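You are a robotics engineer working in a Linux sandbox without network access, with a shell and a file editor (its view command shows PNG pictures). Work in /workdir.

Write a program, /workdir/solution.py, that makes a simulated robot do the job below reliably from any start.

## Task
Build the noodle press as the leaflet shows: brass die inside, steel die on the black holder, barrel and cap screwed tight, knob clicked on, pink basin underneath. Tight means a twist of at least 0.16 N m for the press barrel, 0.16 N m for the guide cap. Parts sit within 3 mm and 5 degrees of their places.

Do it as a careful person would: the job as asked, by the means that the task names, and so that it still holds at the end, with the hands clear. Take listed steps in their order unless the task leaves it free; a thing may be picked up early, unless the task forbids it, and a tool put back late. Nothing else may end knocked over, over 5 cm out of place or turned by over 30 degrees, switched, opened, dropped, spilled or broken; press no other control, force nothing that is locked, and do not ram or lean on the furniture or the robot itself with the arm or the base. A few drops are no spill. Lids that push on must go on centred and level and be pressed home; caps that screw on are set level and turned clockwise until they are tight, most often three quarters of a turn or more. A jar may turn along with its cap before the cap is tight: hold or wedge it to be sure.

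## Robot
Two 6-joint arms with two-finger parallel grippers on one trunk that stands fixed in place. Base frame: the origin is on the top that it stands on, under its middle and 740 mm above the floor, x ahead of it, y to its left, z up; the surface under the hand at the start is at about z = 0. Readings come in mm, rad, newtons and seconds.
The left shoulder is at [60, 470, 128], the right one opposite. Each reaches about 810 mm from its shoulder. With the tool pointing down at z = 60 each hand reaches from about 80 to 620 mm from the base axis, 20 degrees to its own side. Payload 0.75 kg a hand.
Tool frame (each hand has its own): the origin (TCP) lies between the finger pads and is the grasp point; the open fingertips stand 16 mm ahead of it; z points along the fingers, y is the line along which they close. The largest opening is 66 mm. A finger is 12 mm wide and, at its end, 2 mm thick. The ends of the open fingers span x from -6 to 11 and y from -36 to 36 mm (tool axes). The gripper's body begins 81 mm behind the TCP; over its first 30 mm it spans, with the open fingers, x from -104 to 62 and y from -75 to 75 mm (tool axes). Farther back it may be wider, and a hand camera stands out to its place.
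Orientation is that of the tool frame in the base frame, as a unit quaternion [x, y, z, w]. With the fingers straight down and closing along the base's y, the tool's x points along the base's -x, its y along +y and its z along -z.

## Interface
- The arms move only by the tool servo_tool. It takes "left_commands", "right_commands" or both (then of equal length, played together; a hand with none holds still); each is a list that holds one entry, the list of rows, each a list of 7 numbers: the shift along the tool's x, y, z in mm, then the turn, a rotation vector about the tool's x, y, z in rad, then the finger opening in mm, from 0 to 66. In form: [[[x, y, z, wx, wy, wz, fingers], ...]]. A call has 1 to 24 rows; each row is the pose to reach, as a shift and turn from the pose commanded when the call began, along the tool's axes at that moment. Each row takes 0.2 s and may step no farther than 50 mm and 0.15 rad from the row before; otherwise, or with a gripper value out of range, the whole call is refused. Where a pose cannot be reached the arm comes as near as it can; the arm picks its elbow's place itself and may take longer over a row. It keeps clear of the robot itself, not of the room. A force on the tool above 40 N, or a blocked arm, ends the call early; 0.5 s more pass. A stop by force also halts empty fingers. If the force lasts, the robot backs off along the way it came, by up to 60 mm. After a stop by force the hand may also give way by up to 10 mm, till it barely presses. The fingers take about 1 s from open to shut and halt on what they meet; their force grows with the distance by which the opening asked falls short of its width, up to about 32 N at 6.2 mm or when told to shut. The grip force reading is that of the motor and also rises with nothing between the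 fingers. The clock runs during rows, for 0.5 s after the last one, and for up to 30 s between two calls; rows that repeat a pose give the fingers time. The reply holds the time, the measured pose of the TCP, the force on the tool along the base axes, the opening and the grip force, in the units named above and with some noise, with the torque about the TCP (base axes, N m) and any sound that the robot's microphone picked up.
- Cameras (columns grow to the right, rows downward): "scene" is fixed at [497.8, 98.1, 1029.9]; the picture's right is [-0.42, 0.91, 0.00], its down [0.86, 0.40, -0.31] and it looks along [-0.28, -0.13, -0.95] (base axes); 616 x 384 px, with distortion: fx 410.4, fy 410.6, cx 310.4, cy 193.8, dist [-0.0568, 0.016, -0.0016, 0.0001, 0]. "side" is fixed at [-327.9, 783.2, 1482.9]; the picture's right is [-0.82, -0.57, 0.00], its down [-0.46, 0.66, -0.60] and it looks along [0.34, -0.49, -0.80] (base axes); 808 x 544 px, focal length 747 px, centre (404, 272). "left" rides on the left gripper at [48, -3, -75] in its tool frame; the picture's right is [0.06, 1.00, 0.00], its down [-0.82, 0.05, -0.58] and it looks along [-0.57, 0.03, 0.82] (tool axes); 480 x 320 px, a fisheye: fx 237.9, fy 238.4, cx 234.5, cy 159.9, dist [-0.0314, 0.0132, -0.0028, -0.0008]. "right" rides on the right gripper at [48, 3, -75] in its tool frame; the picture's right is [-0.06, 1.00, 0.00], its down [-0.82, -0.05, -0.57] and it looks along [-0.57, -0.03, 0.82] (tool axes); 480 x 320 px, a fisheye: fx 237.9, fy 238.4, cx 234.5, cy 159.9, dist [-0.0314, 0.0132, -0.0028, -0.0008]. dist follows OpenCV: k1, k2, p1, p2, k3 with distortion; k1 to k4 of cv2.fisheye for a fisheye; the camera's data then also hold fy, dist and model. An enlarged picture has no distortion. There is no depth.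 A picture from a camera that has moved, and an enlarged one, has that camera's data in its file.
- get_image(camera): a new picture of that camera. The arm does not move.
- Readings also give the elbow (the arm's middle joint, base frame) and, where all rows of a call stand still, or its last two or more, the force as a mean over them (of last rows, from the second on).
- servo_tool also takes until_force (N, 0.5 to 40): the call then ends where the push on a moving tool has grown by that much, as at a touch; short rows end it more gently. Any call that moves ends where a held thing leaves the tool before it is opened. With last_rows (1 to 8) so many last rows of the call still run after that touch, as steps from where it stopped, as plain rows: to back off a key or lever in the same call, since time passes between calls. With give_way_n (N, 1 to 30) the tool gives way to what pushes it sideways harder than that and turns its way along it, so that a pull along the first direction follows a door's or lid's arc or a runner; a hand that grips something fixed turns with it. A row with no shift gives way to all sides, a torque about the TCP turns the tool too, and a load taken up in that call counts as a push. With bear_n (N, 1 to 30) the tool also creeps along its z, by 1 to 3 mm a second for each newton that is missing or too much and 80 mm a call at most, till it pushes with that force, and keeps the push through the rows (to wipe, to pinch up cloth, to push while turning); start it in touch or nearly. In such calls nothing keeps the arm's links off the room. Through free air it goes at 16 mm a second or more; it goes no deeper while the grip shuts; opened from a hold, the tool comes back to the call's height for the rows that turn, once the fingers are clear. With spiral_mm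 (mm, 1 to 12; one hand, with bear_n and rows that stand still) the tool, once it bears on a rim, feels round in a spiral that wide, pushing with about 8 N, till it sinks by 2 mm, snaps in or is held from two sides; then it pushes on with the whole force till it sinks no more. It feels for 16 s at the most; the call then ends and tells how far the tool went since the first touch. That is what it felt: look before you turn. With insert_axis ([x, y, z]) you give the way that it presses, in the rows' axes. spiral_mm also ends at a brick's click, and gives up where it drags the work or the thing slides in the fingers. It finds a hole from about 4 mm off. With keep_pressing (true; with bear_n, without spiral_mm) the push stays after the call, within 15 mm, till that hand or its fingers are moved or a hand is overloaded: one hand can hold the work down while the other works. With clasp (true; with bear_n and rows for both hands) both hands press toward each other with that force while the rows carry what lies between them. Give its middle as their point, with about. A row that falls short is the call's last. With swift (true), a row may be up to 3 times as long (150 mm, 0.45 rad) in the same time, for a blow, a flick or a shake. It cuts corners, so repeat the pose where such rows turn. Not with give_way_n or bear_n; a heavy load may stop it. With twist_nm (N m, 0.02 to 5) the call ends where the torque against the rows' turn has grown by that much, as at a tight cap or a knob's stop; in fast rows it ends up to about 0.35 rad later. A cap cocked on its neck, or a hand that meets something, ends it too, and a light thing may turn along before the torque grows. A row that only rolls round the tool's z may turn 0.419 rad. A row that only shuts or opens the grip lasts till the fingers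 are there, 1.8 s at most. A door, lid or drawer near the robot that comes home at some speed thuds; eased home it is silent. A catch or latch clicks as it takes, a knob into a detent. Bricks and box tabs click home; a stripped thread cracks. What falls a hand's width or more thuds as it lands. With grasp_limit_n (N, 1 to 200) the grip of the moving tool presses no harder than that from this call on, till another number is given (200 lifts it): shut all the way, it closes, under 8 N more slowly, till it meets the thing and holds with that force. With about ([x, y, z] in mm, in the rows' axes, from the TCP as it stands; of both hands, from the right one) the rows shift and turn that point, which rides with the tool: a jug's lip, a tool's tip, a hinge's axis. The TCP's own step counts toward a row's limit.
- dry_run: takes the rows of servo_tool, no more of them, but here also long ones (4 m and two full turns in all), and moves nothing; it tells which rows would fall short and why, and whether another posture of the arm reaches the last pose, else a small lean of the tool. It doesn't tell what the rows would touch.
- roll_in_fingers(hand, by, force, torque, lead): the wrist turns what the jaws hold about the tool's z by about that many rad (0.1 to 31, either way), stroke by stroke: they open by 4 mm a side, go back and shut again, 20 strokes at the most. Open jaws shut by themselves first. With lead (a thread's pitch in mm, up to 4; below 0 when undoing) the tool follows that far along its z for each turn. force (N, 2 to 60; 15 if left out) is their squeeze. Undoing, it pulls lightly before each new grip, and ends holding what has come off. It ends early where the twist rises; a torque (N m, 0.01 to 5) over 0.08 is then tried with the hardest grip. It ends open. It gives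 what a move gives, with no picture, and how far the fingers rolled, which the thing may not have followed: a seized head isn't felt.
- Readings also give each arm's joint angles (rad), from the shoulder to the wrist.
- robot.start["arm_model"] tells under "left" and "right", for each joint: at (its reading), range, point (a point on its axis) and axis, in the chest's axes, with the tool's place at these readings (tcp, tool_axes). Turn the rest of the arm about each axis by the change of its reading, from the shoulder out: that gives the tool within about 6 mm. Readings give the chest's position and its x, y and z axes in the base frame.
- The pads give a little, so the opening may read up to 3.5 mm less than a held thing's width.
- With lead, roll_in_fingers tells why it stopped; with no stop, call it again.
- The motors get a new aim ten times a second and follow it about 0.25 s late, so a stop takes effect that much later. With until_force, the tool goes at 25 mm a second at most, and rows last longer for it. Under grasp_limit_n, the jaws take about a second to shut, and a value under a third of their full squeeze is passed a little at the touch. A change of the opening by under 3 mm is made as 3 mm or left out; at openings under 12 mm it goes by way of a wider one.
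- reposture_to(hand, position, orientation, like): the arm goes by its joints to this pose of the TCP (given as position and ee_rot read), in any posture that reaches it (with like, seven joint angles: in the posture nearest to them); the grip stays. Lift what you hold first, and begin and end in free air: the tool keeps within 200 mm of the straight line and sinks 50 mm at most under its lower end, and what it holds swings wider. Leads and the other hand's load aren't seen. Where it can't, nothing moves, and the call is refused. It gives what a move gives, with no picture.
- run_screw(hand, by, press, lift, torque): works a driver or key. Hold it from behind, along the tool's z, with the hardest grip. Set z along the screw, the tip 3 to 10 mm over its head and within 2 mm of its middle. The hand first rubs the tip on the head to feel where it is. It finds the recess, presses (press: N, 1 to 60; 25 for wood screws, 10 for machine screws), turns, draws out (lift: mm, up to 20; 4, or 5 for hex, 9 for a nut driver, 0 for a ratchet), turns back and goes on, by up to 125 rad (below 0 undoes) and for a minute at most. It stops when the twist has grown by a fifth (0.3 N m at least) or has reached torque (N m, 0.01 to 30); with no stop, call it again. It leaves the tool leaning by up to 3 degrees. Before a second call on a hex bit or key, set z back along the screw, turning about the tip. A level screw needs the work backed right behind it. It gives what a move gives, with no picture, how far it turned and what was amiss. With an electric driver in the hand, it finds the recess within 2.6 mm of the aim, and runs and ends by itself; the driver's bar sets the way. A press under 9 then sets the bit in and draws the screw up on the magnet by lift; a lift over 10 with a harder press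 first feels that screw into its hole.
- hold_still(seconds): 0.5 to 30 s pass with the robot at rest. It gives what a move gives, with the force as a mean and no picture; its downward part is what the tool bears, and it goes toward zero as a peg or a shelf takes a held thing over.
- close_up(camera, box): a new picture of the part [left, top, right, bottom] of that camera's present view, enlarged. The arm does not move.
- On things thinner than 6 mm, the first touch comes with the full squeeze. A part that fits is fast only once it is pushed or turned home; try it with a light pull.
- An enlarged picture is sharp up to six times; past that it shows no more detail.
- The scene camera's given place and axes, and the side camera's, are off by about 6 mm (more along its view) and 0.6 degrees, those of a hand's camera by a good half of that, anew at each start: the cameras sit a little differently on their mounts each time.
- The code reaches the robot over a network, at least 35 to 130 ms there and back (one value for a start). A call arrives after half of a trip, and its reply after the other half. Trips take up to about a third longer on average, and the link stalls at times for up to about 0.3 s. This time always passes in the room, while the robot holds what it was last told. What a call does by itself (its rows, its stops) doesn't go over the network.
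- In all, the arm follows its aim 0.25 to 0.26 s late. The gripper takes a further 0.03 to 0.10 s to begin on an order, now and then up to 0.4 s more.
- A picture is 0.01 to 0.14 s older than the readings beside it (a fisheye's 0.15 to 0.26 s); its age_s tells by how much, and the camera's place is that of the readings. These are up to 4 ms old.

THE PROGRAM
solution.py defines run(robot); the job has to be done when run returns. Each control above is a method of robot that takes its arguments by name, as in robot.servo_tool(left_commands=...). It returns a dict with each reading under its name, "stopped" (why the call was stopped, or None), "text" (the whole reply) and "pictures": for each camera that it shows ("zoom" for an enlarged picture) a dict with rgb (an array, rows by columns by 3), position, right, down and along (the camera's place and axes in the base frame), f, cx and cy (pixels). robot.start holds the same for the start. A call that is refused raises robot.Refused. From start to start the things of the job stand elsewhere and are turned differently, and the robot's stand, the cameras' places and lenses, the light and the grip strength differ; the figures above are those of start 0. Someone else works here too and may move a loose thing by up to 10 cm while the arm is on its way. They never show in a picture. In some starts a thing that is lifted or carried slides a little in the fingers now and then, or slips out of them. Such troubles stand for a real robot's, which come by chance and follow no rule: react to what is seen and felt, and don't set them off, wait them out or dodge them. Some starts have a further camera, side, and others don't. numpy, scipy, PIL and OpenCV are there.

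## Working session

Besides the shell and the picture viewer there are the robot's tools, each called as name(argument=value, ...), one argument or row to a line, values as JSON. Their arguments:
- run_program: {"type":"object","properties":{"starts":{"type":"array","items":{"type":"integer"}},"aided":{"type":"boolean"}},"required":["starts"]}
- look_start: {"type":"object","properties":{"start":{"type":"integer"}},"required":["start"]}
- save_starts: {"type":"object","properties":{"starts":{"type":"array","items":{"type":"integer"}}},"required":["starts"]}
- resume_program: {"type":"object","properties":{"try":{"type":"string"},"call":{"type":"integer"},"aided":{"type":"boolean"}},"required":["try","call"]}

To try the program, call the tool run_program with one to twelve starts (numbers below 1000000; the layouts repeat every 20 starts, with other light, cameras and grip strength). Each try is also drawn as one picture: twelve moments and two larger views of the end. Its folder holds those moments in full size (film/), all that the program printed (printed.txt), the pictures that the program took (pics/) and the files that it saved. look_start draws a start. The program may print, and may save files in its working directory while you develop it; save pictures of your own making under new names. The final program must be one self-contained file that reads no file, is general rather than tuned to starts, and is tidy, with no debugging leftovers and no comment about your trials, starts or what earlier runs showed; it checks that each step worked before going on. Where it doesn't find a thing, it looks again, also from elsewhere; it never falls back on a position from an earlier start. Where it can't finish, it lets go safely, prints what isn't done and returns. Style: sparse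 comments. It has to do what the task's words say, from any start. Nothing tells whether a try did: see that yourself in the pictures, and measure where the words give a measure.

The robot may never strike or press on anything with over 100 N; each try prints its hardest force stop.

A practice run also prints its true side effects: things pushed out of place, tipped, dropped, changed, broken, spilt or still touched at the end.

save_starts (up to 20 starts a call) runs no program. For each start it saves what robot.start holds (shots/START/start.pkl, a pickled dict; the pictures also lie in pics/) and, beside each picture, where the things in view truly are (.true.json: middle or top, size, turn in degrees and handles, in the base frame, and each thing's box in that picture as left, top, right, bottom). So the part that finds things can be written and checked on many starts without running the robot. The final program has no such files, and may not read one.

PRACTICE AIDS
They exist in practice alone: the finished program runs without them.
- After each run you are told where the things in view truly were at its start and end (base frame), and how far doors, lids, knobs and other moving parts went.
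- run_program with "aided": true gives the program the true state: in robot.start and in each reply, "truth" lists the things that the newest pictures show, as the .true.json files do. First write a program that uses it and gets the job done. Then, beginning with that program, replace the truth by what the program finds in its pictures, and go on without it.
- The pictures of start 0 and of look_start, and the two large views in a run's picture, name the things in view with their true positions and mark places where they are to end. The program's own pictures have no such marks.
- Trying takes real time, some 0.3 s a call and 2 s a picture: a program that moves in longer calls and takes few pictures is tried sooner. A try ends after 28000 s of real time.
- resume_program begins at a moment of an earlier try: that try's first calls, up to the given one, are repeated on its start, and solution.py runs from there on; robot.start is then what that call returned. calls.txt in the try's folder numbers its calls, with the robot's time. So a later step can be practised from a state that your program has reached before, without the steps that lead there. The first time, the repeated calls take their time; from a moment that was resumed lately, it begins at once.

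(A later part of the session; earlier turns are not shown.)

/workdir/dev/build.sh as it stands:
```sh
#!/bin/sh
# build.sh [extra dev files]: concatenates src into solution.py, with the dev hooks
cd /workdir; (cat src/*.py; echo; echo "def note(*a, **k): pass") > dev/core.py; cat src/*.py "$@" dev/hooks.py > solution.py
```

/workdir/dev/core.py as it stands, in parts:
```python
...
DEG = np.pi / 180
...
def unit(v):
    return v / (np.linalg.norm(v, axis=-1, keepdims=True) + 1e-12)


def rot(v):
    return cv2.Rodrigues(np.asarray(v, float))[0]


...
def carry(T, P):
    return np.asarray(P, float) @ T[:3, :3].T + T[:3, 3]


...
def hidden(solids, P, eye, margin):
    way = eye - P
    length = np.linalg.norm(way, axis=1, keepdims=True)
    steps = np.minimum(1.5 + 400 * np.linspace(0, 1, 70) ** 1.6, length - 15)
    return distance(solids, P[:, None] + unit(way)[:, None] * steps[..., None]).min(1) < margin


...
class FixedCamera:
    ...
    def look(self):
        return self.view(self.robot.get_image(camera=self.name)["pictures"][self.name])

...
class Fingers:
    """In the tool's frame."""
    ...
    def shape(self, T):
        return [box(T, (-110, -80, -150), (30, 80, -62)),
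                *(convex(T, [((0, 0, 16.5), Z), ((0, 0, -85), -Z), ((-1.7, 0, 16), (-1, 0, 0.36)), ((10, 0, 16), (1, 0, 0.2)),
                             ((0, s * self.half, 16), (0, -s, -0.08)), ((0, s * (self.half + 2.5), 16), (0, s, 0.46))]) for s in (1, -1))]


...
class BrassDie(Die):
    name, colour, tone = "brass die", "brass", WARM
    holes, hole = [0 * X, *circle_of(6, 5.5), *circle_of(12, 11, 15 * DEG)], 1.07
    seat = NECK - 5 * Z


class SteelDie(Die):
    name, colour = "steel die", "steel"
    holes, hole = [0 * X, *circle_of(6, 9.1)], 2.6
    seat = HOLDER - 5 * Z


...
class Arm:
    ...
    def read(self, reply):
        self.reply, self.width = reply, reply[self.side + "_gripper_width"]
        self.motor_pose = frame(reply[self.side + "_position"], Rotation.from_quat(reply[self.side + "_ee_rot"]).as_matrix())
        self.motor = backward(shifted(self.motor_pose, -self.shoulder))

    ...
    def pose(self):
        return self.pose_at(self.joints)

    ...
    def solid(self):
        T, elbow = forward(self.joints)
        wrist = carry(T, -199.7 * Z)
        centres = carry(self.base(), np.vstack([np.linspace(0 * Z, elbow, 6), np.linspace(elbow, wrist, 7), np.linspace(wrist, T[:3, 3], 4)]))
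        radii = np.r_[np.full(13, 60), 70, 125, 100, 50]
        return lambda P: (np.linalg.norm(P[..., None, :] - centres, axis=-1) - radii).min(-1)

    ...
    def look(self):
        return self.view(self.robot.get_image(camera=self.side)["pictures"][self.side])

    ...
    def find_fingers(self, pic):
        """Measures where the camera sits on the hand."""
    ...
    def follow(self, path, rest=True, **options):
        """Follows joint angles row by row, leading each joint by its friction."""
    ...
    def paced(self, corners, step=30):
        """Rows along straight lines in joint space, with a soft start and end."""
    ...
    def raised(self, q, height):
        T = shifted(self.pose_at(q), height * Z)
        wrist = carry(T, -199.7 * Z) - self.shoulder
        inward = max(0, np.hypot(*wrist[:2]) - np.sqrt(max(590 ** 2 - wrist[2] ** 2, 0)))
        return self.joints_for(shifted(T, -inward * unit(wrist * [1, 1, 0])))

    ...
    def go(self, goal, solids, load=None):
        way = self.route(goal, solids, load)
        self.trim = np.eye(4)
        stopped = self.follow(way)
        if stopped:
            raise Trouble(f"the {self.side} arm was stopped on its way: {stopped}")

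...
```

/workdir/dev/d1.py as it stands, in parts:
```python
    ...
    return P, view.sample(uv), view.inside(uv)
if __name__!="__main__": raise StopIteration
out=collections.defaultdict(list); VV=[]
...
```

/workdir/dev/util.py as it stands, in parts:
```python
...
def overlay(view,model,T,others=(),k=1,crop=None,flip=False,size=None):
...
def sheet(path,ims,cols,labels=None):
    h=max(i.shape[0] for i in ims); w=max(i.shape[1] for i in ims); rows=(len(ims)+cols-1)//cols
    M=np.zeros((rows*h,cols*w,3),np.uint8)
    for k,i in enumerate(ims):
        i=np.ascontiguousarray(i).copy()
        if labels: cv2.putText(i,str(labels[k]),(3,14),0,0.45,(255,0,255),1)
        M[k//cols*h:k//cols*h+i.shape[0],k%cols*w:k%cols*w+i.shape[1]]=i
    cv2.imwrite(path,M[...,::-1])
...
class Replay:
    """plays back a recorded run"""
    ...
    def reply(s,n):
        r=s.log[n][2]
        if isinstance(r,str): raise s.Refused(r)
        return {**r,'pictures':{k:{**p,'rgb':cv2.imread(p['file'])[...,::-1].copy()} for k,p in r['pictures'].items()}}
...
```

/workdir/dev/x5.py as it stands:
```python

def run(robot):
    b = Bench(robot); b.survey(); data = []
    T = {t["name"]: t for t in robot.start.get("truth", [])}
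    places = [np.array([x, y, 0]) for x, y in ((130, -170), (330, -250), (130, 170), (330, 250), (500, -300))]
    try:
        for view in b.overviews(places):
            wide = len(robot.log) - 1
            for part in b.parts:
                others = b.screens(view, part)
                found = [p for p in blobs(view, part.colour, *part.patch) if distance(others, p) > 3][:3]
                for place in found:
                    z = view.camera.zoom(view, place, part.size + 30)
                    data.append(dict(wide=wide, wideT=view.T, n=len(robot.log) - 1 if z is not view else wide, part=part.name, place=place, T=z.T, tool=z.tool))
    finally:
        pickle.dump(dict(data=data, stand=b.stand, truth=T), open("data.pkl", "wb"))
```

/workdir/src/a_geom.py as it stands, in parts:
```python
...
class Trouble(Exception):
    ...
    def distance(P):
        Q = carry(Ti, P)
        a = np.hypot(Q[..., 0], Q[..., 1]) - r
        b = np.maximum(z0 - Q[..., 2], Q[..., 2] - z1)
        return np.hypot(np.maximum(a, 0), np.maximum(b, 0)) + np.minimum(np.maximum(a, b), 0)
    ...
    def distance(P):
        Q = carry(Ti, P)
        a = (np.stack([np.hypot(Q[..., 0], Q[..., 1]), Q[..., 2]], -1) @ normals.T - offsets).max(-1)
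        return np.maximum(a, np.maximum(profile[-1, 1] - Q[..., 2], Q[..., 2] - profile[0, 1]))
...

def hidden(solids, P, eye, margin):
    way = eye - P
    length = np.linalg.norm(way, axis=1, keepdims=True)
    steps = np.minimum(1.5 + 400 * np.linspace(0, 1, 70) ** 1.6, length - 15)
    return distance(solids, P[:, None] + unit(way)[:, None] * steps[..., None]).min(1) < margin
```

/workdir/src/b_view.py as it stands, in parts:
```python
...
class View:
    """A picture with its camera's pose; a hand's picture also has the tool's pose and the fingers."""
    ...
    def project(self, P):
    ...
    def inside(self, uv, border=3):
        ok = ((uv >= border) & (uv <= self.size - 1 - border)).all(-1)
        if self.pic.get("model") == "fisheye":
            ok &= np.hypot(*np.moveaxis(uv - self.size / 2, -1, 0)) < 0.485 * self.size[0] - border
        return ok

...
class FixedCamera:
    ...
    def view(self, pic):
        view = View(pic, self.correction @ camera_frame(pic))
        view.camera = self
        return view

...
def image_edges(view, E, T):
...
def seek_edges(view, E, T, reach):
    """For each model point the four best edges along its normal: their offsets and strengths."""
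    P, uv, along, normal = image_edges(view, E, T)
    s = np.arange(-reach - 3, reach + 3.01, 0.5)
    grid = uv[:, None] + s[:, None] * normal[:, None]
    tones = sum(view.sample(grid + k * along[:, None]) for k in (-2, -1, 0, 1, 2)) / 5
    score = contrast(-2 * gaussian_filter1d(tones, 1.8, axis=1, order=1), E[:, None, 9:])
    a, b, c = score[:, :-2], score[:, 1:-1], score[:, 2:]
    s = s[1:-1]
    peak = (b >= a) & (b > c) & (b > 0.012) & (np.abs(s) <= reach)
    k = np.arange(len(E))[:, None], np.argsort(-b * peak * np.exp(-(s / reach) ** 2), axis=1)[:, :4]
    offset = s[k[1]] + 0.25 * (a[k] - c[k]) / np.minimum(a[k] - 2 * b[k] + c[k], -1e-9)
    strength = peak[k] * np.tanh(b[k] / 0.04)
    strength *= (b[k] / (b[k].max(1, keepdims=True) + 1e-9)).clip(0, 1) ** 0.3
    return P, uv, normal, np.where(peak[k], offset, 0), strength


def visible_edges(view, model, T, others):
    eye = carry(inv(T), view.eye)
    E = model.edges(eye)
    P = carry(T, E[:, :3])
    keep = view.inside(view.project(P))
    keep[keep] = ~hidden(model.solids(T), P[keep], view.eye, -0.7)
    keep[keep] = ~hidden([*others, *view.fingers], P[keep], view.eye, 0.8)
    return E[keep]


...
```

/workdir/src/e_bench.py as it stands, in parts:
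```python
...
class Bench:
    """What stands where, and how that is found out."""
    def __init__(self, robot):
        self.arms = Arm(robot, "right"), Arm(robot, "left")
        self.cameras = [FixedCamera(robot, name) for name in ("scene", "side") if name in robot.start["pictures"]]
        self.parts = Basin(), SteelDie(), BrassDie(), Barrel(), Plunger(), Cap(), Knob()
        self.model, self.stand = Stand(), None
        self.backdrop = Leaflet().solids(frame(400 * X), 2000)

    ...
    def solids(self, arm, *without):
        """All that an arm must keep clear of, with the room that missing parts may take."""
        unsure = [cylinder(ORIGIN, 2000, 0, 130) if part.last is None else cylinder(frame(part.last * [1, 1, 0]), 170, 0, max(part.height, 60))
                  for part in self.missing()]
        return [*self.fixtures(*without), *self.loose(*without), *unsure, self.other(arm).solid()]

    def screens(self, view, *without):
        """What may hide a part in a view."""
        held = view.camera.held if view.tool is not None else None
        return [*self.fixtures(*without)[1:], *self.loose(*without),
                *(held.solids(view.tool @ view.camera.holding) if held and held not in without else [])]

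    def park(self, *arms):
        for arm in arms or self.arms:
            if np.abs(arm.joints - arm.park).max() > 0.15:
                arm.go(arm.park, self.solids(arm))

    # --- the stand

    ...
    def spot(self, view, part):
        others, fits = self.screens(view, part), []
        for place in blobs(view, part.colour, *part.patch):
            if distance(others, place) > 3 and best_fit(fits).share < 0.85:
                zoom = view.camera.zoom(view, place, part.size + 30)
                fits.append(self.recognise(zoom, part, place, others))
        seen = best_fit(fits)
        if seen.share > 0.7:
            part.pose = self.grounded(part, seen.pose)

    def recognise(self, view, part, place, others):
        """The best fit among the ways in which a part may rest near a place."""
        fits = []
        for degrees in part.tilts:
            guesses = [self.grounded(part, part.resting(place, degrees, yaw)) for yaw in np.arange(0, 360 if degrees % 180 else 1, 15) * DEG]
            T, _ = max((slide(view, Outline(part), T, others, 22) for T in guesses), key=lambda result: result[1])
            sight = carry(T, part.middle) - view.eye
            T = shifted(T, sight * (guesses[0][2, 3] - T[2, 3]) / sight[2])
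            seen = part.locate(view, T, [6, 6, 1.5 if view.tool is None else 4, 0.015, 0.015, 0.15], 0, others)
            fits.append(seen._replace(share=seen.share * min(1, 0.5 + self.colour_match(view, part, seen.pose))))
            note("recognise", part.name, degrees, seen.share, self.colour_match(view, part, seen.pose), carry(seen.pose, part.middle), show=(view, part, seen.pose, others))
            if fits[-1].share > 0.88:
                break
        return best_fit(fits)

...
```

run_program(
  starts=[41,42,43,44,45,46,47,48,49,50],
  aided=true,
)

```text
start 41: the program ran to its end; ended at 111 s after 168 calls; force stops 0; side effects: none; picture: runs/027_start41/film.png
truly, at the start (base frame, mm): noodle basin middle [68.0, 272.0, 24.0], turned -120.0 degrees; fine die middle [98.0, -94.0, 8.0], turned 2.0 degrees; coarse die middle [17.0, -91.0, 8.0], turned 76.0 degrees; press plunger middle [0.0, -189.0, 63.0], turned -154.0 degrees; press barrel middle [255.0, 270.0, 27.0], turned -169.0 degrees; guide cap middle [349.0, -258.0, 11.0], turned -105.0 degrees; wooden knob middle [227.0, -138.0, 18.0], turned 18.0 degrees; leaflet middle [431.0, 60.0, 133.0], turned -90.0 degrees
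truly, at the end (base frame, mm): noodle basin middle [68.0, 272.0, 24.0], turned -120.0 degrees; fine die middle [98.0, -94.0, 8.0], turned 2.0 degrees; coarse die middle [17.0, -91.0, 8.0], turned 76.0 degrees; press plunger middle [0.0, -189.0, 63.0], turned -154.0 degrees; press barrel middle [255.0, 270.0, 27.0], turned -169.0 degrees; guide cap middle [349.0, -258.0, 11.0], turned -105.0 degrees; wooden knob middle [227.0, -138.0, 18.0], turned 18.0 degrees; leaflet middle [431.0, 60.0, 133.0], turned -90.0 degrees

start 42: the program ran to its end; ended at 129 s after 163 calls; force stops 0; side effects: none; picture: runs/027_start42/film.png
truly, at the start (base frame, mm): noodle basin middle [166.0, 277.0, 24.0], turned 54.0 degrees; fine die middle [237.0, -256.0, 8.0], turned -46.0 degrees; coarse die middle [195.0, -329.0, 8.0], turned 96.0 degrees; press plunger middle [395.0, -408.0, 63.0], turned -138.0 degrees; press barrel middle [355.0, 160.0, 27.0], turned -172.0 degrees; guide cap middle [361.0, -208.0, 11.0], turned -104.0 degrees; wooden knob middle [186.0, -160.0, 18.0], turned 131.0 degrees; leaflet middle [531.0, 10.0, 133.0], turned -90.0 degrees
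truly, at the end (base frame, mm): noodle basin middle [166.0, 277.0, 24.0], turned 54.0 degrees; fine die middle [237.0, -256.0, 8.0], turned -46.0 degrees; coarse die middle [195.0, -329.0, 8.0], turned 96.0 degrees; press plunger middle [395.0, -408.0, 63.0], turned -138.0 degrees; press barrel middle [355.0, 160.0, 27.0], turned -172.0 degrees; guide cap middle [361.0, -208.0, 11.0], turned -104.0 degrees; wooden knob middle [186.0, -160.0, 18.0], turned 131.0 degrees; leaflet middle [531.0, 10.0, 133.0], turned -90.0 degrees

start 43: the program ran to its end; ended at 125 s after 163 calls; force stops 0; side effects: none; picture: runs/027_start43/film.png
truly, at the start (base frame, mm): noodle basin middle [257.0, 274.0, 24.0], turned -112.0 degrees; fine die middle [447.0, -363.0, 8.0], turned -8.0 degrees; coarse die middle [202.0, -220.0, 8.0], turned 125.0 degrees; press plunger middle [529.0, -301.0, 63.0], turned -102.0 degrees; press barrel middle [532.0, 310.0, 27.0], turned 44.0 degrees; guide cap middle [451.0, -181.0, 11.0], turned -101.0 degrees; wooden knob middle [286.0, -318.0, 18.0], turned -149.0 degrees; leaflet middle [613.0, 20.0, 133.0], turned -89.0 degrees
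truly, at the end (base frame, mm): noodle basin middle [257.0, 274.0, 24.0], turned -112.0 degrees; fine die middle [447.0, -363.0, 8.0], turned -8.0 degrees; coarse die middle [202.0, -220.0, 8.0], turned 125.0 degrees; press plunger middle [529.0, -301.0, 63.0], turned -102.0 degrees; press barrel middle [532.0, 310.0, 27.0], turned 44.0 degrees; guide cap middle [451.0, -181.0, 11.0], turned -101.0 degrees; wooden knob middle [286.0, -318.0, 18.0], turned -149.0 degrees; leaflet middle [613.0, 20.0, 133.0], turned -89.0 degrees

start 44: the program ran to its end; ended at 0 s after 0 calls; force stops 0; side effects: none; picture: runs/027_start44/film.png
truly, at the start (base frame, mm): noodle basin middle [314.0, 367.0, 24.0], turned 6.0 degrees; fine die middle [516.0, -264.0, 8.0], turned 95.0 degrees; coarse die middle [365.0, -159.0, 8.0], turned -118.0 degrees; press plunger middle [212.0, -371.0, 63.0], turned 83.0 degrees; press barrel middle [205.0, 166.0, 27.0], turned -1.0 degrees; guide cap middle [368.0, -259.0, 11.0], turned -41.0 degrees; wooden knob middle [146.0, -261.0, 18.0], turned -63.0 degrees; leaflet middle [573.0, -4.0, 133.0], turned -93.0 degrees
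truly, at the end (base frame, mm): noodle basin middle [314.0, 367.0, 24.0], turned 6.0 degrees; fine die middle [516.0, -264.0, 8.0], turned 95.0 degrees; coarse die middle [365.0, -159.0, 8.0], turned -118.0 degrees; press plunger middle [212.0, -371.0, 63.0], turned 83.0 degrees; press barrel middle [205.0, 166.0, 27.0], turned -1.0 degrees; guide cap middle [368.0, -259.0, 11.0], turned -41.0 degrees; wooden knob middle [146.0, -261.0, 18.0], turned -63.0 degrees; leaflet middle [573.0, -4.0, 133.0], turned -93.0 degrees
CRASH Trouble('the right arm has no clear way') ['run:1257', 'run:1204', 'survey:1055', 'go:978', 'route:974']

start 45: the program ran to its end; ended at 0 s after 0 calls; force stops 0; side effects: none; picture: runs/027_start45/film.png
truly, at the start (base frame, mm): noodle basin middle [1.0, 266.0, 24.0], turned -147.0 degrees; fine die middle [173.0, -392.0, 8.0], turned -178.0 degrees; coarse die middle [107.0, -188.0, 8.0], turned 178.0 degrees; press plunger middle [350.0, -274.0, 63.0], turned -6.0 degrees; press barrel middle [300.0, 342.0, 27.0], turned 145.0 degrees; guide cap middle [217.0, -282.0, 11.0], turned 105.0 degrees; wooden knob middle [126.0, -314.0, 18.0], turned -72.0 degrees; leaflet middle [479.0, 91.0, 133.0], turned -90.0 degrees
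truly, at the end (base frame, mm): noodle basin middle [1.0, 266.0, 24.0], turned -147.0 degrees; fine die middle [173.0, -392.0, 8.0], turned -178.0 degrees; coarse die middle [107.0, -188.0, 8.0], turned 178.0 degrees; press plunger middle [350.0, -274.0, 63.0], turned -6.0 degrees; press barrel middle [300.0, 342.0, 27.0], turned 145.0 degrees; guide cap middle [217.0, -282.0, 11.0], turned 105.0 degrees; wooden knob middle [126.0, -314.0, 18.0], turned -72.0 degrees; leaflet middle [479.0, 91.0, 133.0], turned -90.0 degrees
CRASH Trouble('the right arm has no clear way') ['run:1257', 'run:1204', 'survey:1055', 'go:978', 'route:974']

start 46: the program ran to its end; ended at 4 s after 2 calls; force stops 0; side effects: none; picture: runs/027_start46/film.png
truly, at the start (base frame, mm): noodle basin middle [226.0, 213.0, 24.0], turned 59.0 degrees; fine die middle [570.0, -356.0, 8.0], turned -123.0 degrees; coarse die middle [419.0, -193.0, 8.0], turned 26.0 degrees; press plunger middle [105.0, -122.0, 63.0], turned 72.0 degrees; press barrel middle [424.0, 185.0, 27.0], turned 96.0 degrees; guide cap middle [370.0, -308.0, 11.0], turned 167.0 degrees; wooden knob middle [379.0, -432.0, 18.0], turned -27.0 degrees; leaflet middle [610.0, -42.0, 133.0], turned -87.0 degrees
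truly, at the end (base frame, mm): noodle basin middle [226.0, 213.0, 24.0], turned 59.0 degrees; fine die middle [570.0, -356.0, 8.0], turned -123.0 degrees; coarse die middle [419.0, -193.0, 8.0], turned 26.0 degrees; press plunger middle [105.0, -122.0, 63.0], turned 72.0 degrees; press barrel middle [424.0, 185.0, 27.0], turned 96.0 degrees; guide cap middle [370.0, -308.0, 11.0], turned 167.0 degrees; wooden knob middle [379.0, -432.0, 18.0], turned -27.0 degrees; leaflet middle [610.0, -42.0, 133.0], turned -87.0 degrees
CRASH Trouble('the left arm has no clear way') ['run:1257', 'run:1204', 'survey:1055', 'go:978', 'route:974']

start 47: the program ran to its end; ended at 0 s after 0 calls; force stops 0; side effects: none; picture: runs/027_start47/film.png
truly, at the start (base frame, mm): noodle basin middle [124.0, 254.0, 24.0], turned -155.0 degrees; fine die middle [266.0, -282.0, 8.0], turned -153.0 degrees; coarse die middle [281.0, -207.0, 8.0], turned -124.0 degrees; press plunger middle [244.0, -424.0, 63.0], turned 75.0 degrees; press barrel middle [297.0, 237.0, 27.0], turned 83.0 degrees; guide cap middle [-27.0, -192.0, 11.0], turned -117.0 degrees; wooden knob middle [458.0, -292.0, 18.0], turned 67.0 degrees; leaflet middle [483.0, 33.0, 133.0], turned -91.0 degrees
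truly, at the end (base frame, mm): noodle basin middle [124.0, 254.0, 24.0], turned -155.0 degrees; fine die middle [266.0, -282.0, 8.0], turned -153.0 degrees; coarse die middle [281.0, -207.0, 8.0], turned -124.0 degrees; press plunger middle [244.0, -424.0, 63.0], turned 75.0 degrees; press barrel middle [297.0, 237.0, 27.0], turned 83.0 degrees; guide cap middle [-27.0, -192.0, 11.0], turned -117.0 degrees; wooden knob middle [458.0, -292.0, 18.0], turned 67.0 degrees; leaflet middle [483.0, 33.0, 133.0], turned -91.0 degrees
CRASH Trouble('the right arm has no clear way') ['run:1257', 'run:1204', 'survey:1055', 'go:978', 'route:974']

start 48: the program ran to its end; ended at 3 s after 2 calls; force stops 0; side effects: none; picture: runs/027_start48/film.png
truly, at the start (base frame, mm): noodle basin middle [174.0, 69.0, 24.0], turned 169.0 degrees; fine die middle [236.0, -198.0, 8.0], turned 80.0 degrees; coarse die middle [402.0, -275.0, 8.0], turned -23.0 degrees; press plunger middle [511.0, -259.0, 63.0], turned -11.0 degrees; press barrel middle [387.0, 205.0, 27.0], turned 139.0 degrees; guide cap middle [389.0, -184.0, 11.0], turned 20.0 degrees; wooden knob middle [620.0, -215.0, 18.0], turned 138.0 degrees; leaflet middle [625.0, 109.0, 133.0], turned -88.0 degrees
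truly, at the end (base frame, mm): noodle basin middle [174.0, 69.0, 24.0], turned 169.0 degrees; fine die middle [236.0, -198.0, 8.0], turned 80.0 degrees; coarse die middle [402.0, -275.0, 8.0], turned -23.0 degrees; press plunger middle [511.0, -259.0, 63.0], turned -11.0 degrees; press barrel middle [387.0, 205.0, 27.0], turned 139.0 degrees; guide cap middle [389.0, -184.0, 11.0], turned 20.0 degrees; wooden knob middle [620.0, -215.0, 18.0], turned 138.0 degrees; leaflet middle [625.0, 109.0, 133.0], turned -88.0 degrees
CRASH Trouble('the left arm has no clear way') ['run:1257', 'run:1204', 'survey:1055', 'go:978', 'route:974']

start 49: the program ran to its end; ended at 3 s after 2 calls; force stops 0; side effects: none; picture: runs/027_start49/film.png
truly, at the start (base frame, mm): noodle basin middle [205.0, 264.0, 24.0], turned -132.0 degrees; fine die middle [314.0, -407.0, 8.0], turned 92.0 degrees; coarse die middle [290.0, -319.0, 8.0], turned 160.0 degrees; press plunger middle [356.0, -263.0, 63.0], turned 83.0 degrees; press barrel middle [390.0, 123.0, 27.0], turned -86.0 degrees; guide cap middle [406.0, -388.0, 11.0], turned -45.0 degrees; wooden knob middle [14.0, -226.0, 18.0], turned -167.0 degrees; leaflet middle [584.0, 1.0, 133.0], turned -90.0 degrees
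truly, at the end (base frame, mm): noodle basin middle [205.0, 264.0, 24.0], turned -132.0 degrees; fine die middle [314.0, -407.0, 8.0], turned 92.0 degrees; coarse die middle [290.0, -319.0, 8.0], turned 160.0 degrees; press plunger middle [356.0, -263.0, 63.0], turned 83.0 degrees; press barrel middle [390.0, 123.0, 27.0], turned -86.0 degrees; guide cap middle [406.0, -388.0, 11.0], turned -45.0 degrees; wooden knob middle [14.0, -226.0, 18.0], turned -167.0 degrees; leaflet middle [584.0, 1.0, 133.0], turned -90.0 degrees
CRASH Trouble('the left arm has no clear way') ['run:1257', 'run:1204', 'survey:1055', 'go:978', 'route:974']

start 50: the program ran to its end; ended at 131 s after 164 calls; force stops 0; side effects: none; picture: runs/027_start50/film.png
truly, at the start (base frame, mm): noodle basin middle [103.0, 213.0, 24.0], turned -13.0 degrees; fine die middle [254.0, -162.0, 8.0], turned -7.0 degrees; coarse die middle [362.0, -215.0, 8.0], turned -155.0 degrees; press plunger middle [329.0, -297.0, 63.0], turned 49.0 degrees; press barrel middle [302.0, 331.0, 27.0], turned -160.0 degrees; guide cap middle [173.0, -222.0, 11.0], turned 142.0 degrees; wooden knob middle [227.0, -350.0, 18.0], turned 125.0 degrees; leaflet middle [481.0, 60.0, 133.0], turned -90.0 degrees
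truly, at the end (base frame, mm): noodle basin middle [103.0, 213.0, 24.0], turned -13.0 degrees; fine die middle [254.0, -162.0, 8.0], turned -7.0 degrees; coarse die middle [362.0, -215.0, 8.0], turned -155.0 degrees; press plunger middle [329.0, -297.0, 63.0], turned 49.0 degrees; press barrel middle [302.0, 331.0, 27.0], turned -160.0 degrees; guide cap middle [173.0, -222.0, 11.0], turned 142.0 degrees; wooden knob middle [227.0, -350.0, 18.0], turned 125.0 degrees; leaflet middle [481.0, 60.0, 133.0], turned -90.0 degrees
```

```bash
cd /workdir && python - <<'EOF'
p='/workdir/src/e_bench.py'; s=open(p).read()
s=s.replace('''            arm.go(arm.park, self.solids(arm))
            arm.find_fingers(arm.look().pic)
''','''            arm.follow(arm.paced([arm.joints, arm.raised(arm.joints, 70), arm.park]))
            arm.find_fingers(arm.look().pic)
''')
open(p,'w').write(s)
EOF
dev/build.sh dev/x5.py
```

```text
(no output)
```

run_program(
  starts=[44,45,46,47,48,49],
  aided=true,
)

```text
start 44: the program ran to its end; ended at 139 s after 169 calls; force stops 0; side effects: none; picture: runs/028_start44/film.png
truly, at the start (base frame, mm): noodle basin middle [314.0, 367.0, 24.0], turned 6.0 degrees; fine die middle [516.0, -264.0, 8.0], turned 95.0 degrees; coarse die middle [365.0, -159.0, 8.0], turned -118.0 degrees; press plunger middle [212.0, -371.0, 63.0], turned 83.0 degrees; press barrel middle [205.0, 166.0, 27.0], turned -1.0 degrees; guide cap middle [368.0, -259.0, 11.0], turned -41.0 degrees; wooden knob middle [146.0, -261.0, 18.0], turned -63.0 degrees; leaflet middle [573.0, -4.0, 133.0], turned -93.0 degrees
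truly, at the end (base frame, mm): noodle basin middle [314.0, 367.0, 24.0], turned 6.0 degrees; fine die middle [516.0, -264.0, 8.0], turned 95.0 degrees; coarse die middle [365.0, -159.0, 8.0], turned -118.0 degrees; press plunger middle [212.0, -371.0, 63.0], turned 83.0 degrees; press barrel middle [205.0, 166.0, 27.0], turned -1.0 degrees; guide cap middle [368.0, -259.0, 11.0], turned -41.0 degrees; wooden knob middle [146.0, -261.0, 18.0], turned -63.0 degrees; leaflet middle [573.0, -4.0, 133.0], turned -93.0 degrees

start 45: the program ran to its end; ended at 133 s after 159 calls; force stops 0; side effects: none; picture: runs/028_start45/film.png
truly, at the start (base frame, mm): noodle basin middle [1.0, 266.0, 24.0], turned -147.0 degrees; fine die middle [173.0, -392.0, 8.0], turned -178.0 degrees; coarse die middle [107.0, -188.0, 8.0], turned 178.0 degrees; press plunger middle [350.0, -274.0, 63.0], turned -6.0 degrees; press barrel middle [300.0, 342.0, 27.0], turned 145.0 degrees; guide cap middle [217.0, -282.0, 11.0], turned 105.0 degrees; wooden knob middle [126.0, -314.0, 18.0], turned -72.0 degrees; leaflet middle [479.0, 91.0, 133.0], turned -90.0 degrees
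truly, at the end (base frame, mm): noodle basin middle [1.0, 266.0, 24.0], turned -147.0 degrees; fine die middle [173.0, -392.0, 8.0], turned -178.0 degrees; coarse die middle [107.0, -188.0, 8.0], turned 178.0 degrees; press plunger middle [350.0, -274.0, 63.0], turned -6.0 degrees; press barrel middle [300.0, 342.0, 27.0], turned 145.0 degrees; guide cap middle [217.0, -282.0, 11.0], turned 105.0 degrees; wooden knob middle [126.0, -314.0, 18.0], turned -72.0 degrees; leaflet middle [479.0, 91.0, 133.0], turned -90.0 degrees

start 46: the program ran to its end; ended at 122 s after 164 calls; force stops 0; side effects: none; picture: runs/028_start46/film.png
truly, at the start (base frame, mm): noodle basin middle [226.0, 213.0, 24.0], turned 59.0 degrees; fine die middle [570.0, -356.0, 8.0], turned -123.0 degrees; coarse die middle [419.0, -193.0, 8.0], turned 26.0 degrees; press plunger middle [105.0, -122.0, 63.0], turned 72.0 degrees; press barrel middle [424.0, 185.0, 27.0], turned 96.0 degrees; guide cap middle [370.0, -308.0, 11.0], turned 167.0 degrees; wooden knob middle [379.0, -432.0, 18.0], turned -27.0 degrees; leaflet middle [610.0, -42.0, 133.0], turned -87.0 degrees
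truly, at the end (base frame, mm): noodle basin middle [226.0, 213.0, 24.0], turned 59.0 degrees; fine die middle [570.0, -356.0, 8.0], turned -123.0 degrees; coarse die middle [419.0, -193.0, 8.0], turned 26.0 degrees; press plunger middle [105.0, -122.0, 63.0], turned 72.0 degrees; press barrel middle [424.0, 185.0, 27.0], turned 96.0 degrees; guide cap middle [370.0, -308.0, 11.0], turned 167.0 degrees; wooden knob middle [379.0, -432.0, 18.0], turned -27.0 degrees; leaflet middle [610.0, -42.0, 133.0], turned -87.0 degrees

start 47: the program ran to its end; ended at 127 s after 157 calls; force stops 0; side effects: none; picture: runs/028_start47/film.png
truly, at the start (base frame, mm): noodle basin middle [124.0, 254.0, 24.0], turned -155.0 degrees; fine die middle [266.0, -282.0, 8.0], turned -153.0 degrees; coarse die middle [281.0, -207.0, 8.0], turned -124.0 degrees; press plunger middle [244.0, -424.0, 63.0], turned 75.0 degrees; press barrel middle [297.0, 237.0, 27.0], turned 83.0 degrees; guide cap middle [-27.0, -192.0, 11.0], turned -117.0 degrees; wooden knob middle [458.0, -292.0, 18.0], turned 67.0 degrees; leaflet middle [483.0, 33.0, 133.0], turned -91.0 degrees
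truly, at the end (base frame, mm): noodle basin middle [124.0, 254.0, 24.0], turned -155.0 degrees; fine die middle [266.0, -282.0, 8.0], turned -153.0 degrees; coarse die middle [281.0, -207.0, 8.0], turned -124.0 degrees; press plunger middle [244.0, -424.0, 63.0], turned 75.0 degrees; press barrel middle [297.0, 237.0, 27.0], turned 83.0 degrees; guide cap middle [-27.0, -192.0, 11.0], turned -117.0 degrees; wooden knob middle [458.0, -292.0, 18.0], turned 67.0 degrees; leaflet middle [483.0, 33.0, 133.0], turned -91.0 degrees

start 48: the program ran to its end; ended at 123 s after 173 calls; force stops 0; side effects: none; picture: runs/028_start48/film.png
truly, at the start (base frame, mm): noodle basin middle [174.0, 69.0, 24.0], turned 169.0 degrees; fine die middle [236.0, -198.0, 8.0], turned 80.0 degrees; coarse die middle [402.0, -275.0, 8.0], turned -23.0 degrees; press plunger middle [511.0, -259.0, 63.0], turned -11.0 degrees; press barrel middle [387.0, 205.0, 27.0], turned 139.0 degrees; guide cap middle [389.0, -184.0, 11.0], turned 20.0 degrees; wooden knob middle [620.0, -215.0, 18.0], turned 138.0 degrees; leaflet middle [625.0, 109.0, 133.0], turned -88.0 degrees
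truly, at the end (base frame, mm): noodle basin middle [174.0, 69.0, 24.0], turned 169.0 degrees; fine die middle [236.0, -198.0, 8.0], turned 80.0 degrees; coarse die middle [402.0, -275.0, 8.0], turned -23.0 degrees; press plunger middle [511.0, -259.0, 63.0], turned -11.0 degrees; press barrel middle [387.0, 205.0, 27.0], turned 139.0 degrees; guide cap middle [389.0, -184.0, 11.0], turned 20.0 degrees; wooden knob middle [620.0, -215.0, 18.0], turned 138.0 degrees

start 49: the program ran to its end; ended at 129 s after 158 calls; force stops 0; side effects: none; picture: runs/028_start49/film.png
truly, at the start (base frame, mm): noodle basin middle [205.0, 264.0, 24.0], turned -132.0 degrees; fine die middle [314.0, -407.0, 8.0], turned 92.0 degrees; coarse die middle [290.0, -319.0, 8.0], turned 160.0 degrees; press plunger middle [356.0, -263.0, 63.0], turned 83.0 degrees; press barrel middle [390.0, 123.0, 27.0], turned -86.0 degrees; guide cap middle [406.0, -388.0, 11.0], turned -45.0 degrees; wooden knob middle [14.0, -226.0, 18.0], turned -167.0 degrees; leaflet middle [584.0, 1.0, 133.0], turned -90.0 degrees
truly, at the end (base frame, mm): noodle basin middle [205.0, 264.0, 24.0], turned -132.0 degrees; fine die middle [314.0, -407.0, 8.0], turned 92.0 degrees; coarse die middle [290.0, -319.0, 8.0], turned 160.0 degrees; press plunger middle [356.0, -263.0, 63.0], turned 83.0 degrees; press barrel middle [390.0, 123.0, 27.0], turned -86.0 degrees; guide cap middle [406.0, -388.0, 11.0], turned -45.0 degrees; wooden knob middle [14.0, -226.0, 18.0], turned -167.0 degrees; leaflet middle [584.0, 1.0, 133.0], turned -90.0 degrees
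```

```bash
cd /workdir && grep -h -E "fingers|errors|^[0-9]+ stand|leaflet" runs/02[78]_start{41,42,43,50}/log.txt runs/028*/log.txt 2>/dev/null | grep -E "stand|leaflet|fingers" | awk '{$1="";print}' | paste - - - - | cut -c1-170; cat > dev/r1.py <<'EOF'
# offline recognition test on the x5 data
from util import *
import time, core
from multiprocessing import Pool
NAMES = dict(zip(("basin", "steel die", "brass die", "barrel", "plunger", "cap", "knob"), ("noodle basin", "coarse die", "fine die", "press barrel", "press plunger", "guide cap", "wooden knob")))
DIRS=[f'runs/027_start{n}' for n in (41,42,43,50)]+sorted(glob.glob('runs/028_*'))
def load(d):
    r=Replay(d); D=pickle.load(open(d+'/data.pkl','rb')); b=Bench(r); b.stand=D['stand']; b.backdrop=[]
    return r,D,b
def view_of(r,n,T,tool):
    pic=list(r.reply(n)['pictures'].values())[0]
    v=View(pic,T,tool,Fingers(66).shape(tool) if tool is not None else ())
    class C: held=None
    v.camera=C; return v
def one(d):
    r,D,b=load(d); out=[]
    for i,x in enumerate(D['data']):
        if only and x['part'] not in only: continue
        part=[p for p in b.parts if p.name==x['part']][0]
        v=view_of(r,x['n'],x['T'],x['tool']); w=view_of(r,x['wide'],x['wideT'],x['tool']); t=time.time()
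        others=b.screens(v,part)
        seen=b.recognise(w,v,part,x['place'],others)
        tr=D['truth'].get(NAMES[part.name]); c=carry(seen.pose,part.middle)
        near=min(D['truth'].values(),key=lambda t:np.hypot(*(x['place']-t['centre'])[:2]))
        near=near['name'] if np.hypot(*(x['place']-near['centre'])[:2])<50 else '-'
        err=np.hypot(*(c-tr['centre'])[:2]) if tr else 999
        ax=rot(tr['yaw']*DEG*Z)@rot(tr['tilt']*DEG*Y)@Z if tr else Z
        out.append(dict(d=d,i=i,part=part.name,hand=x['tool'] is not None,near=near,true=near==NAMES[part.name],share=seen.share,err=err,ang=np.degrees(np.arccos(np.clip(ax@seen.pose[:3,2],-1,1))),pose=seen.pose,t=time.time()-t,extra=getattr(core,'LAST',None)))
    return out
only=[a.replace('_',' ') for a in sys.argv[1:]]
if __name__=='__main__':
    with Pool(2) as p: R=sum(p.map(one,DIRS,1),[])
    pickle.dump(R,open('dev/r1.pkl','wb'))
    for name in NAMES:
        for hand in (0,1):
            S=[x for x in R if x['part']==name and x['hand']==hand]
            if not S: continue
            good=sorted(round(x['share']*100) for x in S if x['err']<14 and x['ang']<12)
            print(name,'hand' if hand else 'fixed','t',round(np.mean([x['t'] for x in S]),1),'good',*good)
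            print('    wrong pose',*sorted([round(x['share']*100) for x in S if x['true'] and not(x['err']<14 and x['ang']<12)])[::-1][:12])
            print('    false',*[f"{x['share']*100:.0f}{x['near'].split()[-1][:3]}" for x in sorted([x for x in S if not x['true'] and x['err']>=14],key=lambda x:-x['share'])[:10]])
EOF
python - <<'EOF'
p='/workdir/src/b_view.py'; s=open(p).read()
s=s.replace('''    P, uv, along, normal = image_edges(view, E, T)
    s = np.arange''','''    P, uv, along, normal = image_edges(view, E, T)
    s = np.arange''')
s=s.replace('''    keep = view.inside(view.project(P))
    keep[keep] = ~hidden(model''','''    foreshortened = np.linalg.norm(np.cross(unit(E[:, :3] - eye), E[:, 3:6]), axis=1) < np.arange(len(E)) * 0.618 % 1
    keep = view.inside(view.project(P)) & ~foreshortened
    keep[keep] = ~hidden(model''')
open(p,'w').write(s)
p='/workdir/src/e_bench.py'; s=open(p).read()
s=s.replace("self.recognise(zoom, part, place, others)","self.recognise(view, zoom, part, place, others)").replace("def recognise(self, view, part","def recognise(self, wide, view, part")
open(p,'w').write(s)
EOF
dev/build.sh dev/x5.py; time python dev/r1.py
```

```text
 fingers right 1.00 [-2.64 -0.46 3.32]	 fingers left 0.99 [-0.99 -3.44 -4.64]	 stand [167.11 58.69 0. ]	 leaflet 0.35 [427.11 56.69 0. ] 0.00
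 fingers right 1.00 [-0.32 -0.57 -0.7 ]	 fingers left 1.00 [-1.85 3.04 0.71]	 stand [266.85 9.46 0. ]	 leaflet 0.38 [526.85 7.46 0. ] 0.00
 fingers right 0.99 [ 1.25 2.52 -6.11]	 fingers left 0.98 [-3.32 1.45 0.21]	 stand [368.51 12.05 0. ]	 leaflet 0.37 [612.51 22.05 0. ] 2.00
 fingers right 1.00 [ 0.04 -3.7 1.35]	 fingers left 1.00 [-0.18 4.5 3.76]	 stand [211.59 59.96 0. ]	 leaflet 0.41 [471.59 57.96 0. ] 0.00
 fingers right 1.00 [ 4.09 0.92 -0.34]	 fingers left 0.99 [ 0.04 -0.52 0.04]	 stand [311.73 7.42 0. ]	 leaflet 0.42 [563.73 -6.58 0. ] -2.00
 fingers right 1.00 [ 2.35 -1.28 3.67]	 fingers left 1.00 [ 1.65 -3.66 -2.61]	 stand [221.76 9.32 0. ]	 leaflet 0.29 [481.76 91.32 0. ] 0.00
 fingers right 1.00 [-2.04 -1.05 2.58]	 fingers left 0.98 [1.18 0.23 0.12]	 stand [369.77 12.1 0. ]	 leaflet 0.44 [609.77 -37.9 0. ] 2.00
 fingers right 1.00 [ 3.4 -2.01 -2.04]	 fingers left 0.99 [-0.94 -1.09 2.43]	 stand [222.36 15.45 0. ]	 leaflet 0.32 [486.36 37.45 0. ] 0.00
 fingers right 1.00 [-2.35 -4.84 -0.44]	 fingers left 0.99 [-5.09 3.11 -0.38]	 stand [369.7 8.62 0. ]	 leaflet 0.38 [625.7 108.62 0. ] 2.00
 fingers right 1.00 [-6.44 3.74 2.35]	 fingers left 0.99 [ 1.22 -0.3 -6.18]	 stand [316.06 -40.11 0. ]	 leaflet 0.42 [580.06 -0.11 0. ] 0.00
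basin fixed t 0.1 good 45 61 63 81 89 90 93 99 99 99 100 100 100 100 100 100 100 100
    wrong pose 14
    false 22- 18- 11-
basin hand t 0.1 good 70 72 76 79 79 81 81 82 83 84 89 90 96 97 97 97 97 98 99 100 100 100 100 100 100 100
    wrong pose 28 25 19
    false 42- 31- 28- 28- 23- 19- 14-
steel die fixed t 0.2 good 29 30 39 62 65 67 70 84 87 88 88 90 91 93 95
    wrong pose 65 64 61
    false 40plu 38bar 35bar 35plu 34plu 33plu 33- 33plu 32plu 31plu
steel die hand t 0.2 good 60 70 71 72 72 80 83 85 86 89 89 90 90 91 91 92 92 93 94 94 94 94 96 97 97
    wrong pose 83
    false 47- 47- 45plu 45plu 44plu 43plu 42plu 40- 40plu 39bar
brass die fixed t 0.4 good 69 76 77 80 82 82 83 83 84 85 85 85 86 87 87 88 89 93
    wrong pose 83
    false 20cap 19cap 19cap 19cap 18cap 17cap 17cap 17cap 16cap 15cap
brass die hand t 0.3 good 44 68 78 82 85 87 87 89 89 90 92 93 94 95 96 97 97 98 99 99 99 99 99
    wrong pose 83 35 14
    false 29cap 27cap 26cap 26cap 26cap 26cap 26cap 26cap 25cap 24cap
barrel fixed t 2.0 good 68 71 71 73 74 74 74 77 79 82 82 82 88 89
    wrong pose 61
    false 54- 42plu 37- 37- 35- 35- 34die 29die 28- 28-
barrel hand t 2.0 good 63 65 69 74 75 76 77 79 79 79 80 82 83 83 85 88 90
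    wrong pose 43 34 33
    false 65- 63- 53- 52- 49- 48- 48- 47- 46- 46-
plunger fixed t 0.9 good 81 81 84 85 86 87 87 87 88 88 89 90 92 95 95 96 97 99 99
    wrong pose
    false 54- 48die 47die 46- 46- 41die 41die 39die 38die 38-
plunger hand t 1.0 good 66 74 75 76 82 83 84 84 86 87 87 87 88 88 88 89 89 90 91 93 94 94 96 99 99 100 100
    wrong pose 72
    false 83- 64- 63- 55die 53- 51- 50- 49die 49- 48-
cap fixed t 0.8 good 54 55 57 64 65 70 70 74 88
    wrong pose 80 78 74 73 71 65 56 49 0
    false 29die 27die 25die 25die 23die 22die 22die 22die 21die 21die
cap hand t 0.6 good 64 65 77 79 79 84 85 85 86 86 87 88 90 90 90 90 90 91 92 93 94 94 95 95 100
    wrong pose 91 88 84 83 83 76 75 74 72 33 31
    false 48die 39die 32- 29- 27die 26die 26die 26die 26die 25die
knob fixed t 1.5 good 33 57 59 60 60 63 65 67 69 78 78 82
    wrong pose 92 65 62 59 59 56 54 52
    false 63- 43- 43- 33- 33- 32- 32- 31- 28- 27-
knob hand t 1.1 good 63 67 69 75 85 87 88 89 89 90 91 94 94 94 95 95 95 96 96 97 98 99
    wrong pose 95 53 42
    false 60- 56- 49- 49- 48- 48- 48- 44- 44- 43-
real	8m0.362s
user	15m33.615s
sys	0m4.691s
```

```bash
cd /workdir && python - <<'EOF'
p='/workdir/src/a_geom.py'; s=open(p).read()
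a=s.index('def hidden(')
s=s[:a]+'''def hidden(solids, P, eye, margin):
    if not len(P):
        return np.zeros(0, bool)
    middle, width = P.mean(0), np.linalg.norm(P - P.mean(0), axis=1).max() + 12
    ray = np.linspace(middle, eye, int(np.linalg.norm(eye - middle) / 20) + 2)
    solids = [solid for solid in solids if solid(ray).min() < width]
    way = eye - P
    steps = np.minimum(1.5 + 400 * np.linspace(0, 1, 56) ** 1.8, np.linalg.norm(way, axis=1, keepdims=True) - 15)
    return distance(solids, P[:, None] + unit(way)[:, None] * steps[..., None]).min(1) < margin
'''
open(p,'w').write(s)
EOF
dev/build.sh dev/x5.py; cat > dev/r2.py <<'EOF'
from r1 import *
R=pickle.load(open('dev/r1.pkl','rb'))
S=[x for x in R if eval(sys.argv[1],{},x)]; S=sorted(S,key=lambda x:-x['share'])[:int(sys.argv[2])]
ims=[];lab=[];C={}
for x in S:
    if x['d'] not in C: C[x['d']]=load(x['d'])
    r,D,b=C[x['d']]; y=D['data'][x['i']]; part=[p for p in b.parts if p.name==x['part']][0]
    v=view_of(r,y['n'],y['T'],y['tool'])
    ims.append(overlay(v,part,x['pose'],b.screens(v,part),crop=part.size*1.25,size=int(sys.argv[3]),flip=x['hand'])); lab.append(f"{x['part']} {x['share']:.2f} {carry(x['pose'],part.middle)[:2].round()} {x['ang']:.0f}")
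sheet('v/a.png',ims,1300//int(sys.argv[3]),lab)
EOF
python dev/r2.py "not true and err>=14 and share>.5" 20 260
python - <<'EOF'
import sys; sys.path.insert(0,'dev'); sys.argv=['x']
import r1,cProfile,pstats
r1.only[:]=['barrel']
cProfile.run("r1.one(r1.DIRS[0])",'/tmp/p'); pstats.Stats('/tmp/p').sort_stats('tottime').print_stats(12)
EOF
```

```text
Sat Dec 26 03:42:02 2026    /tmp/p

         3511656 function calls (3505304 primitive calls) in 26.595 seconds

   Ordered by: internal time
   List reduced from 353 to 12 due to restriction <12>

   ncalls  tottime  percall  cumtime  percall filename:lineno(function)
    95292    9.356    0.000    9.356    0.000 {method 'reduce' of 'numpy.ufunc' objects}
      520    2.244    0.004   18.470    0.036 /workdir/dev/core.py:347(slide)
     2840    2.119    0.001    2.119    0.001 {remap}
      520    1.621    0.003    1.621    0.003 {GaussianBlur}
      880    1.016    0.001    4.665    0.005 /workdir/dev/core.py:314(contrast)
    35382    0.918    0.000    0.927    0.000 /workdir/dev/core.py:42(carry)
     1400    0.708    0.001    2.365    0.002 /workdir/dev/core.py:171(inside)
    13920    0.642    0.000    0.642    0.000 /workdir/dev/core.py:375(gains)
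     3520    0.571    0.000    1.932    0.001 /workdir/dev/core.py:92(distance)
     1760    0.562    0.000    6.179    0.004 /workdir/dev/core.py:124(hidden)
     1760    0.378    0.000    1.655    0.001 /workdir/dev/core.py:276(lathe)
```

View /workdir/v/a.png

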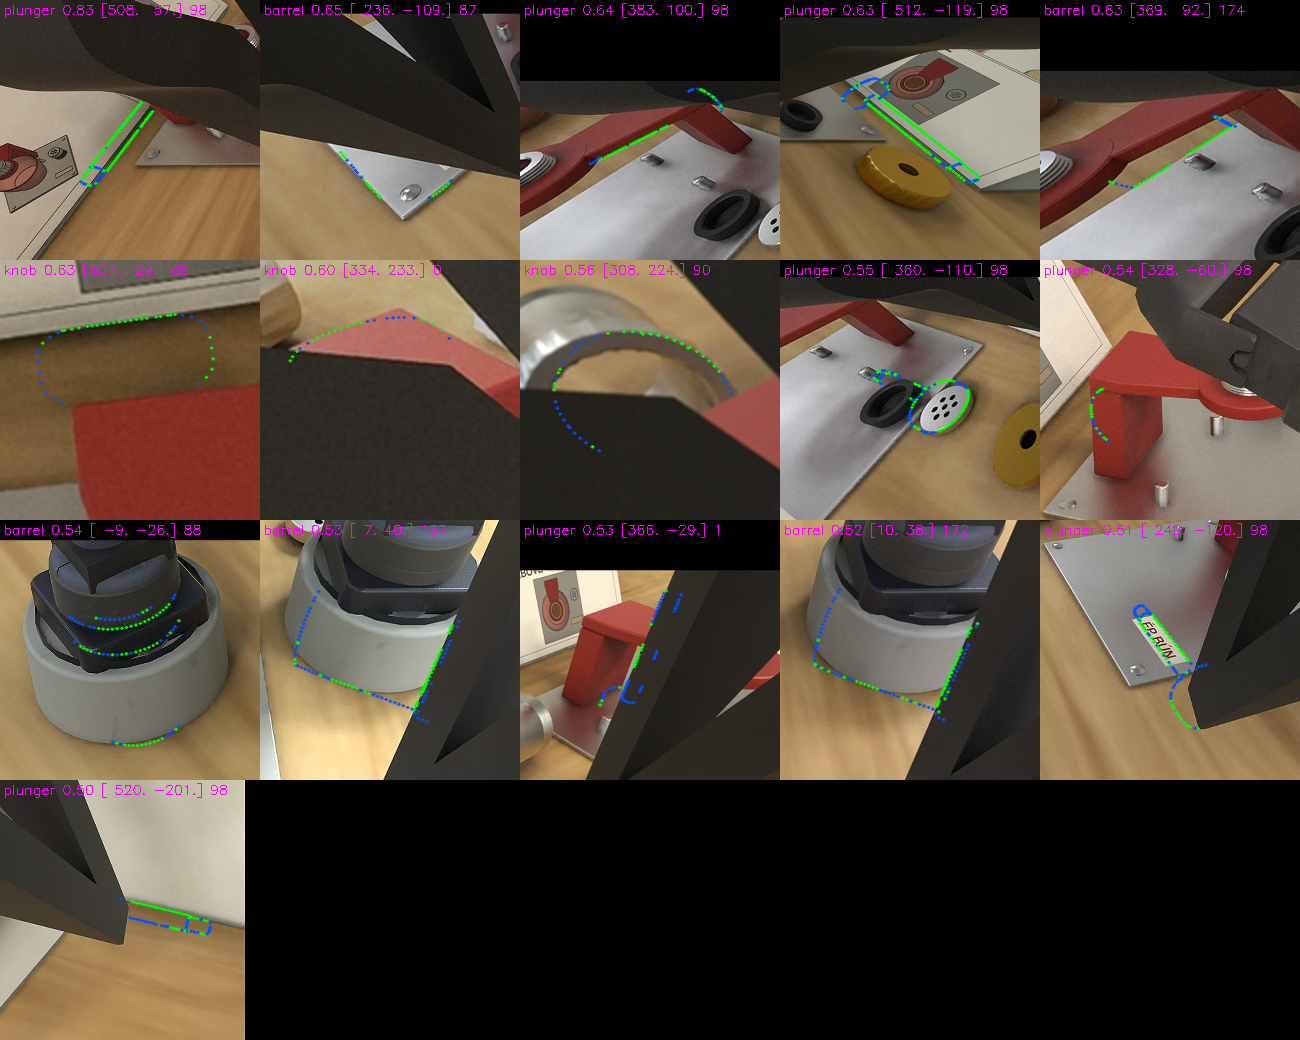

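```bash
cd /workdir && python dev/r2.py "true and hand and part=='barrel' and .7<share<.84" 6 430
```

```text
(no output)
```

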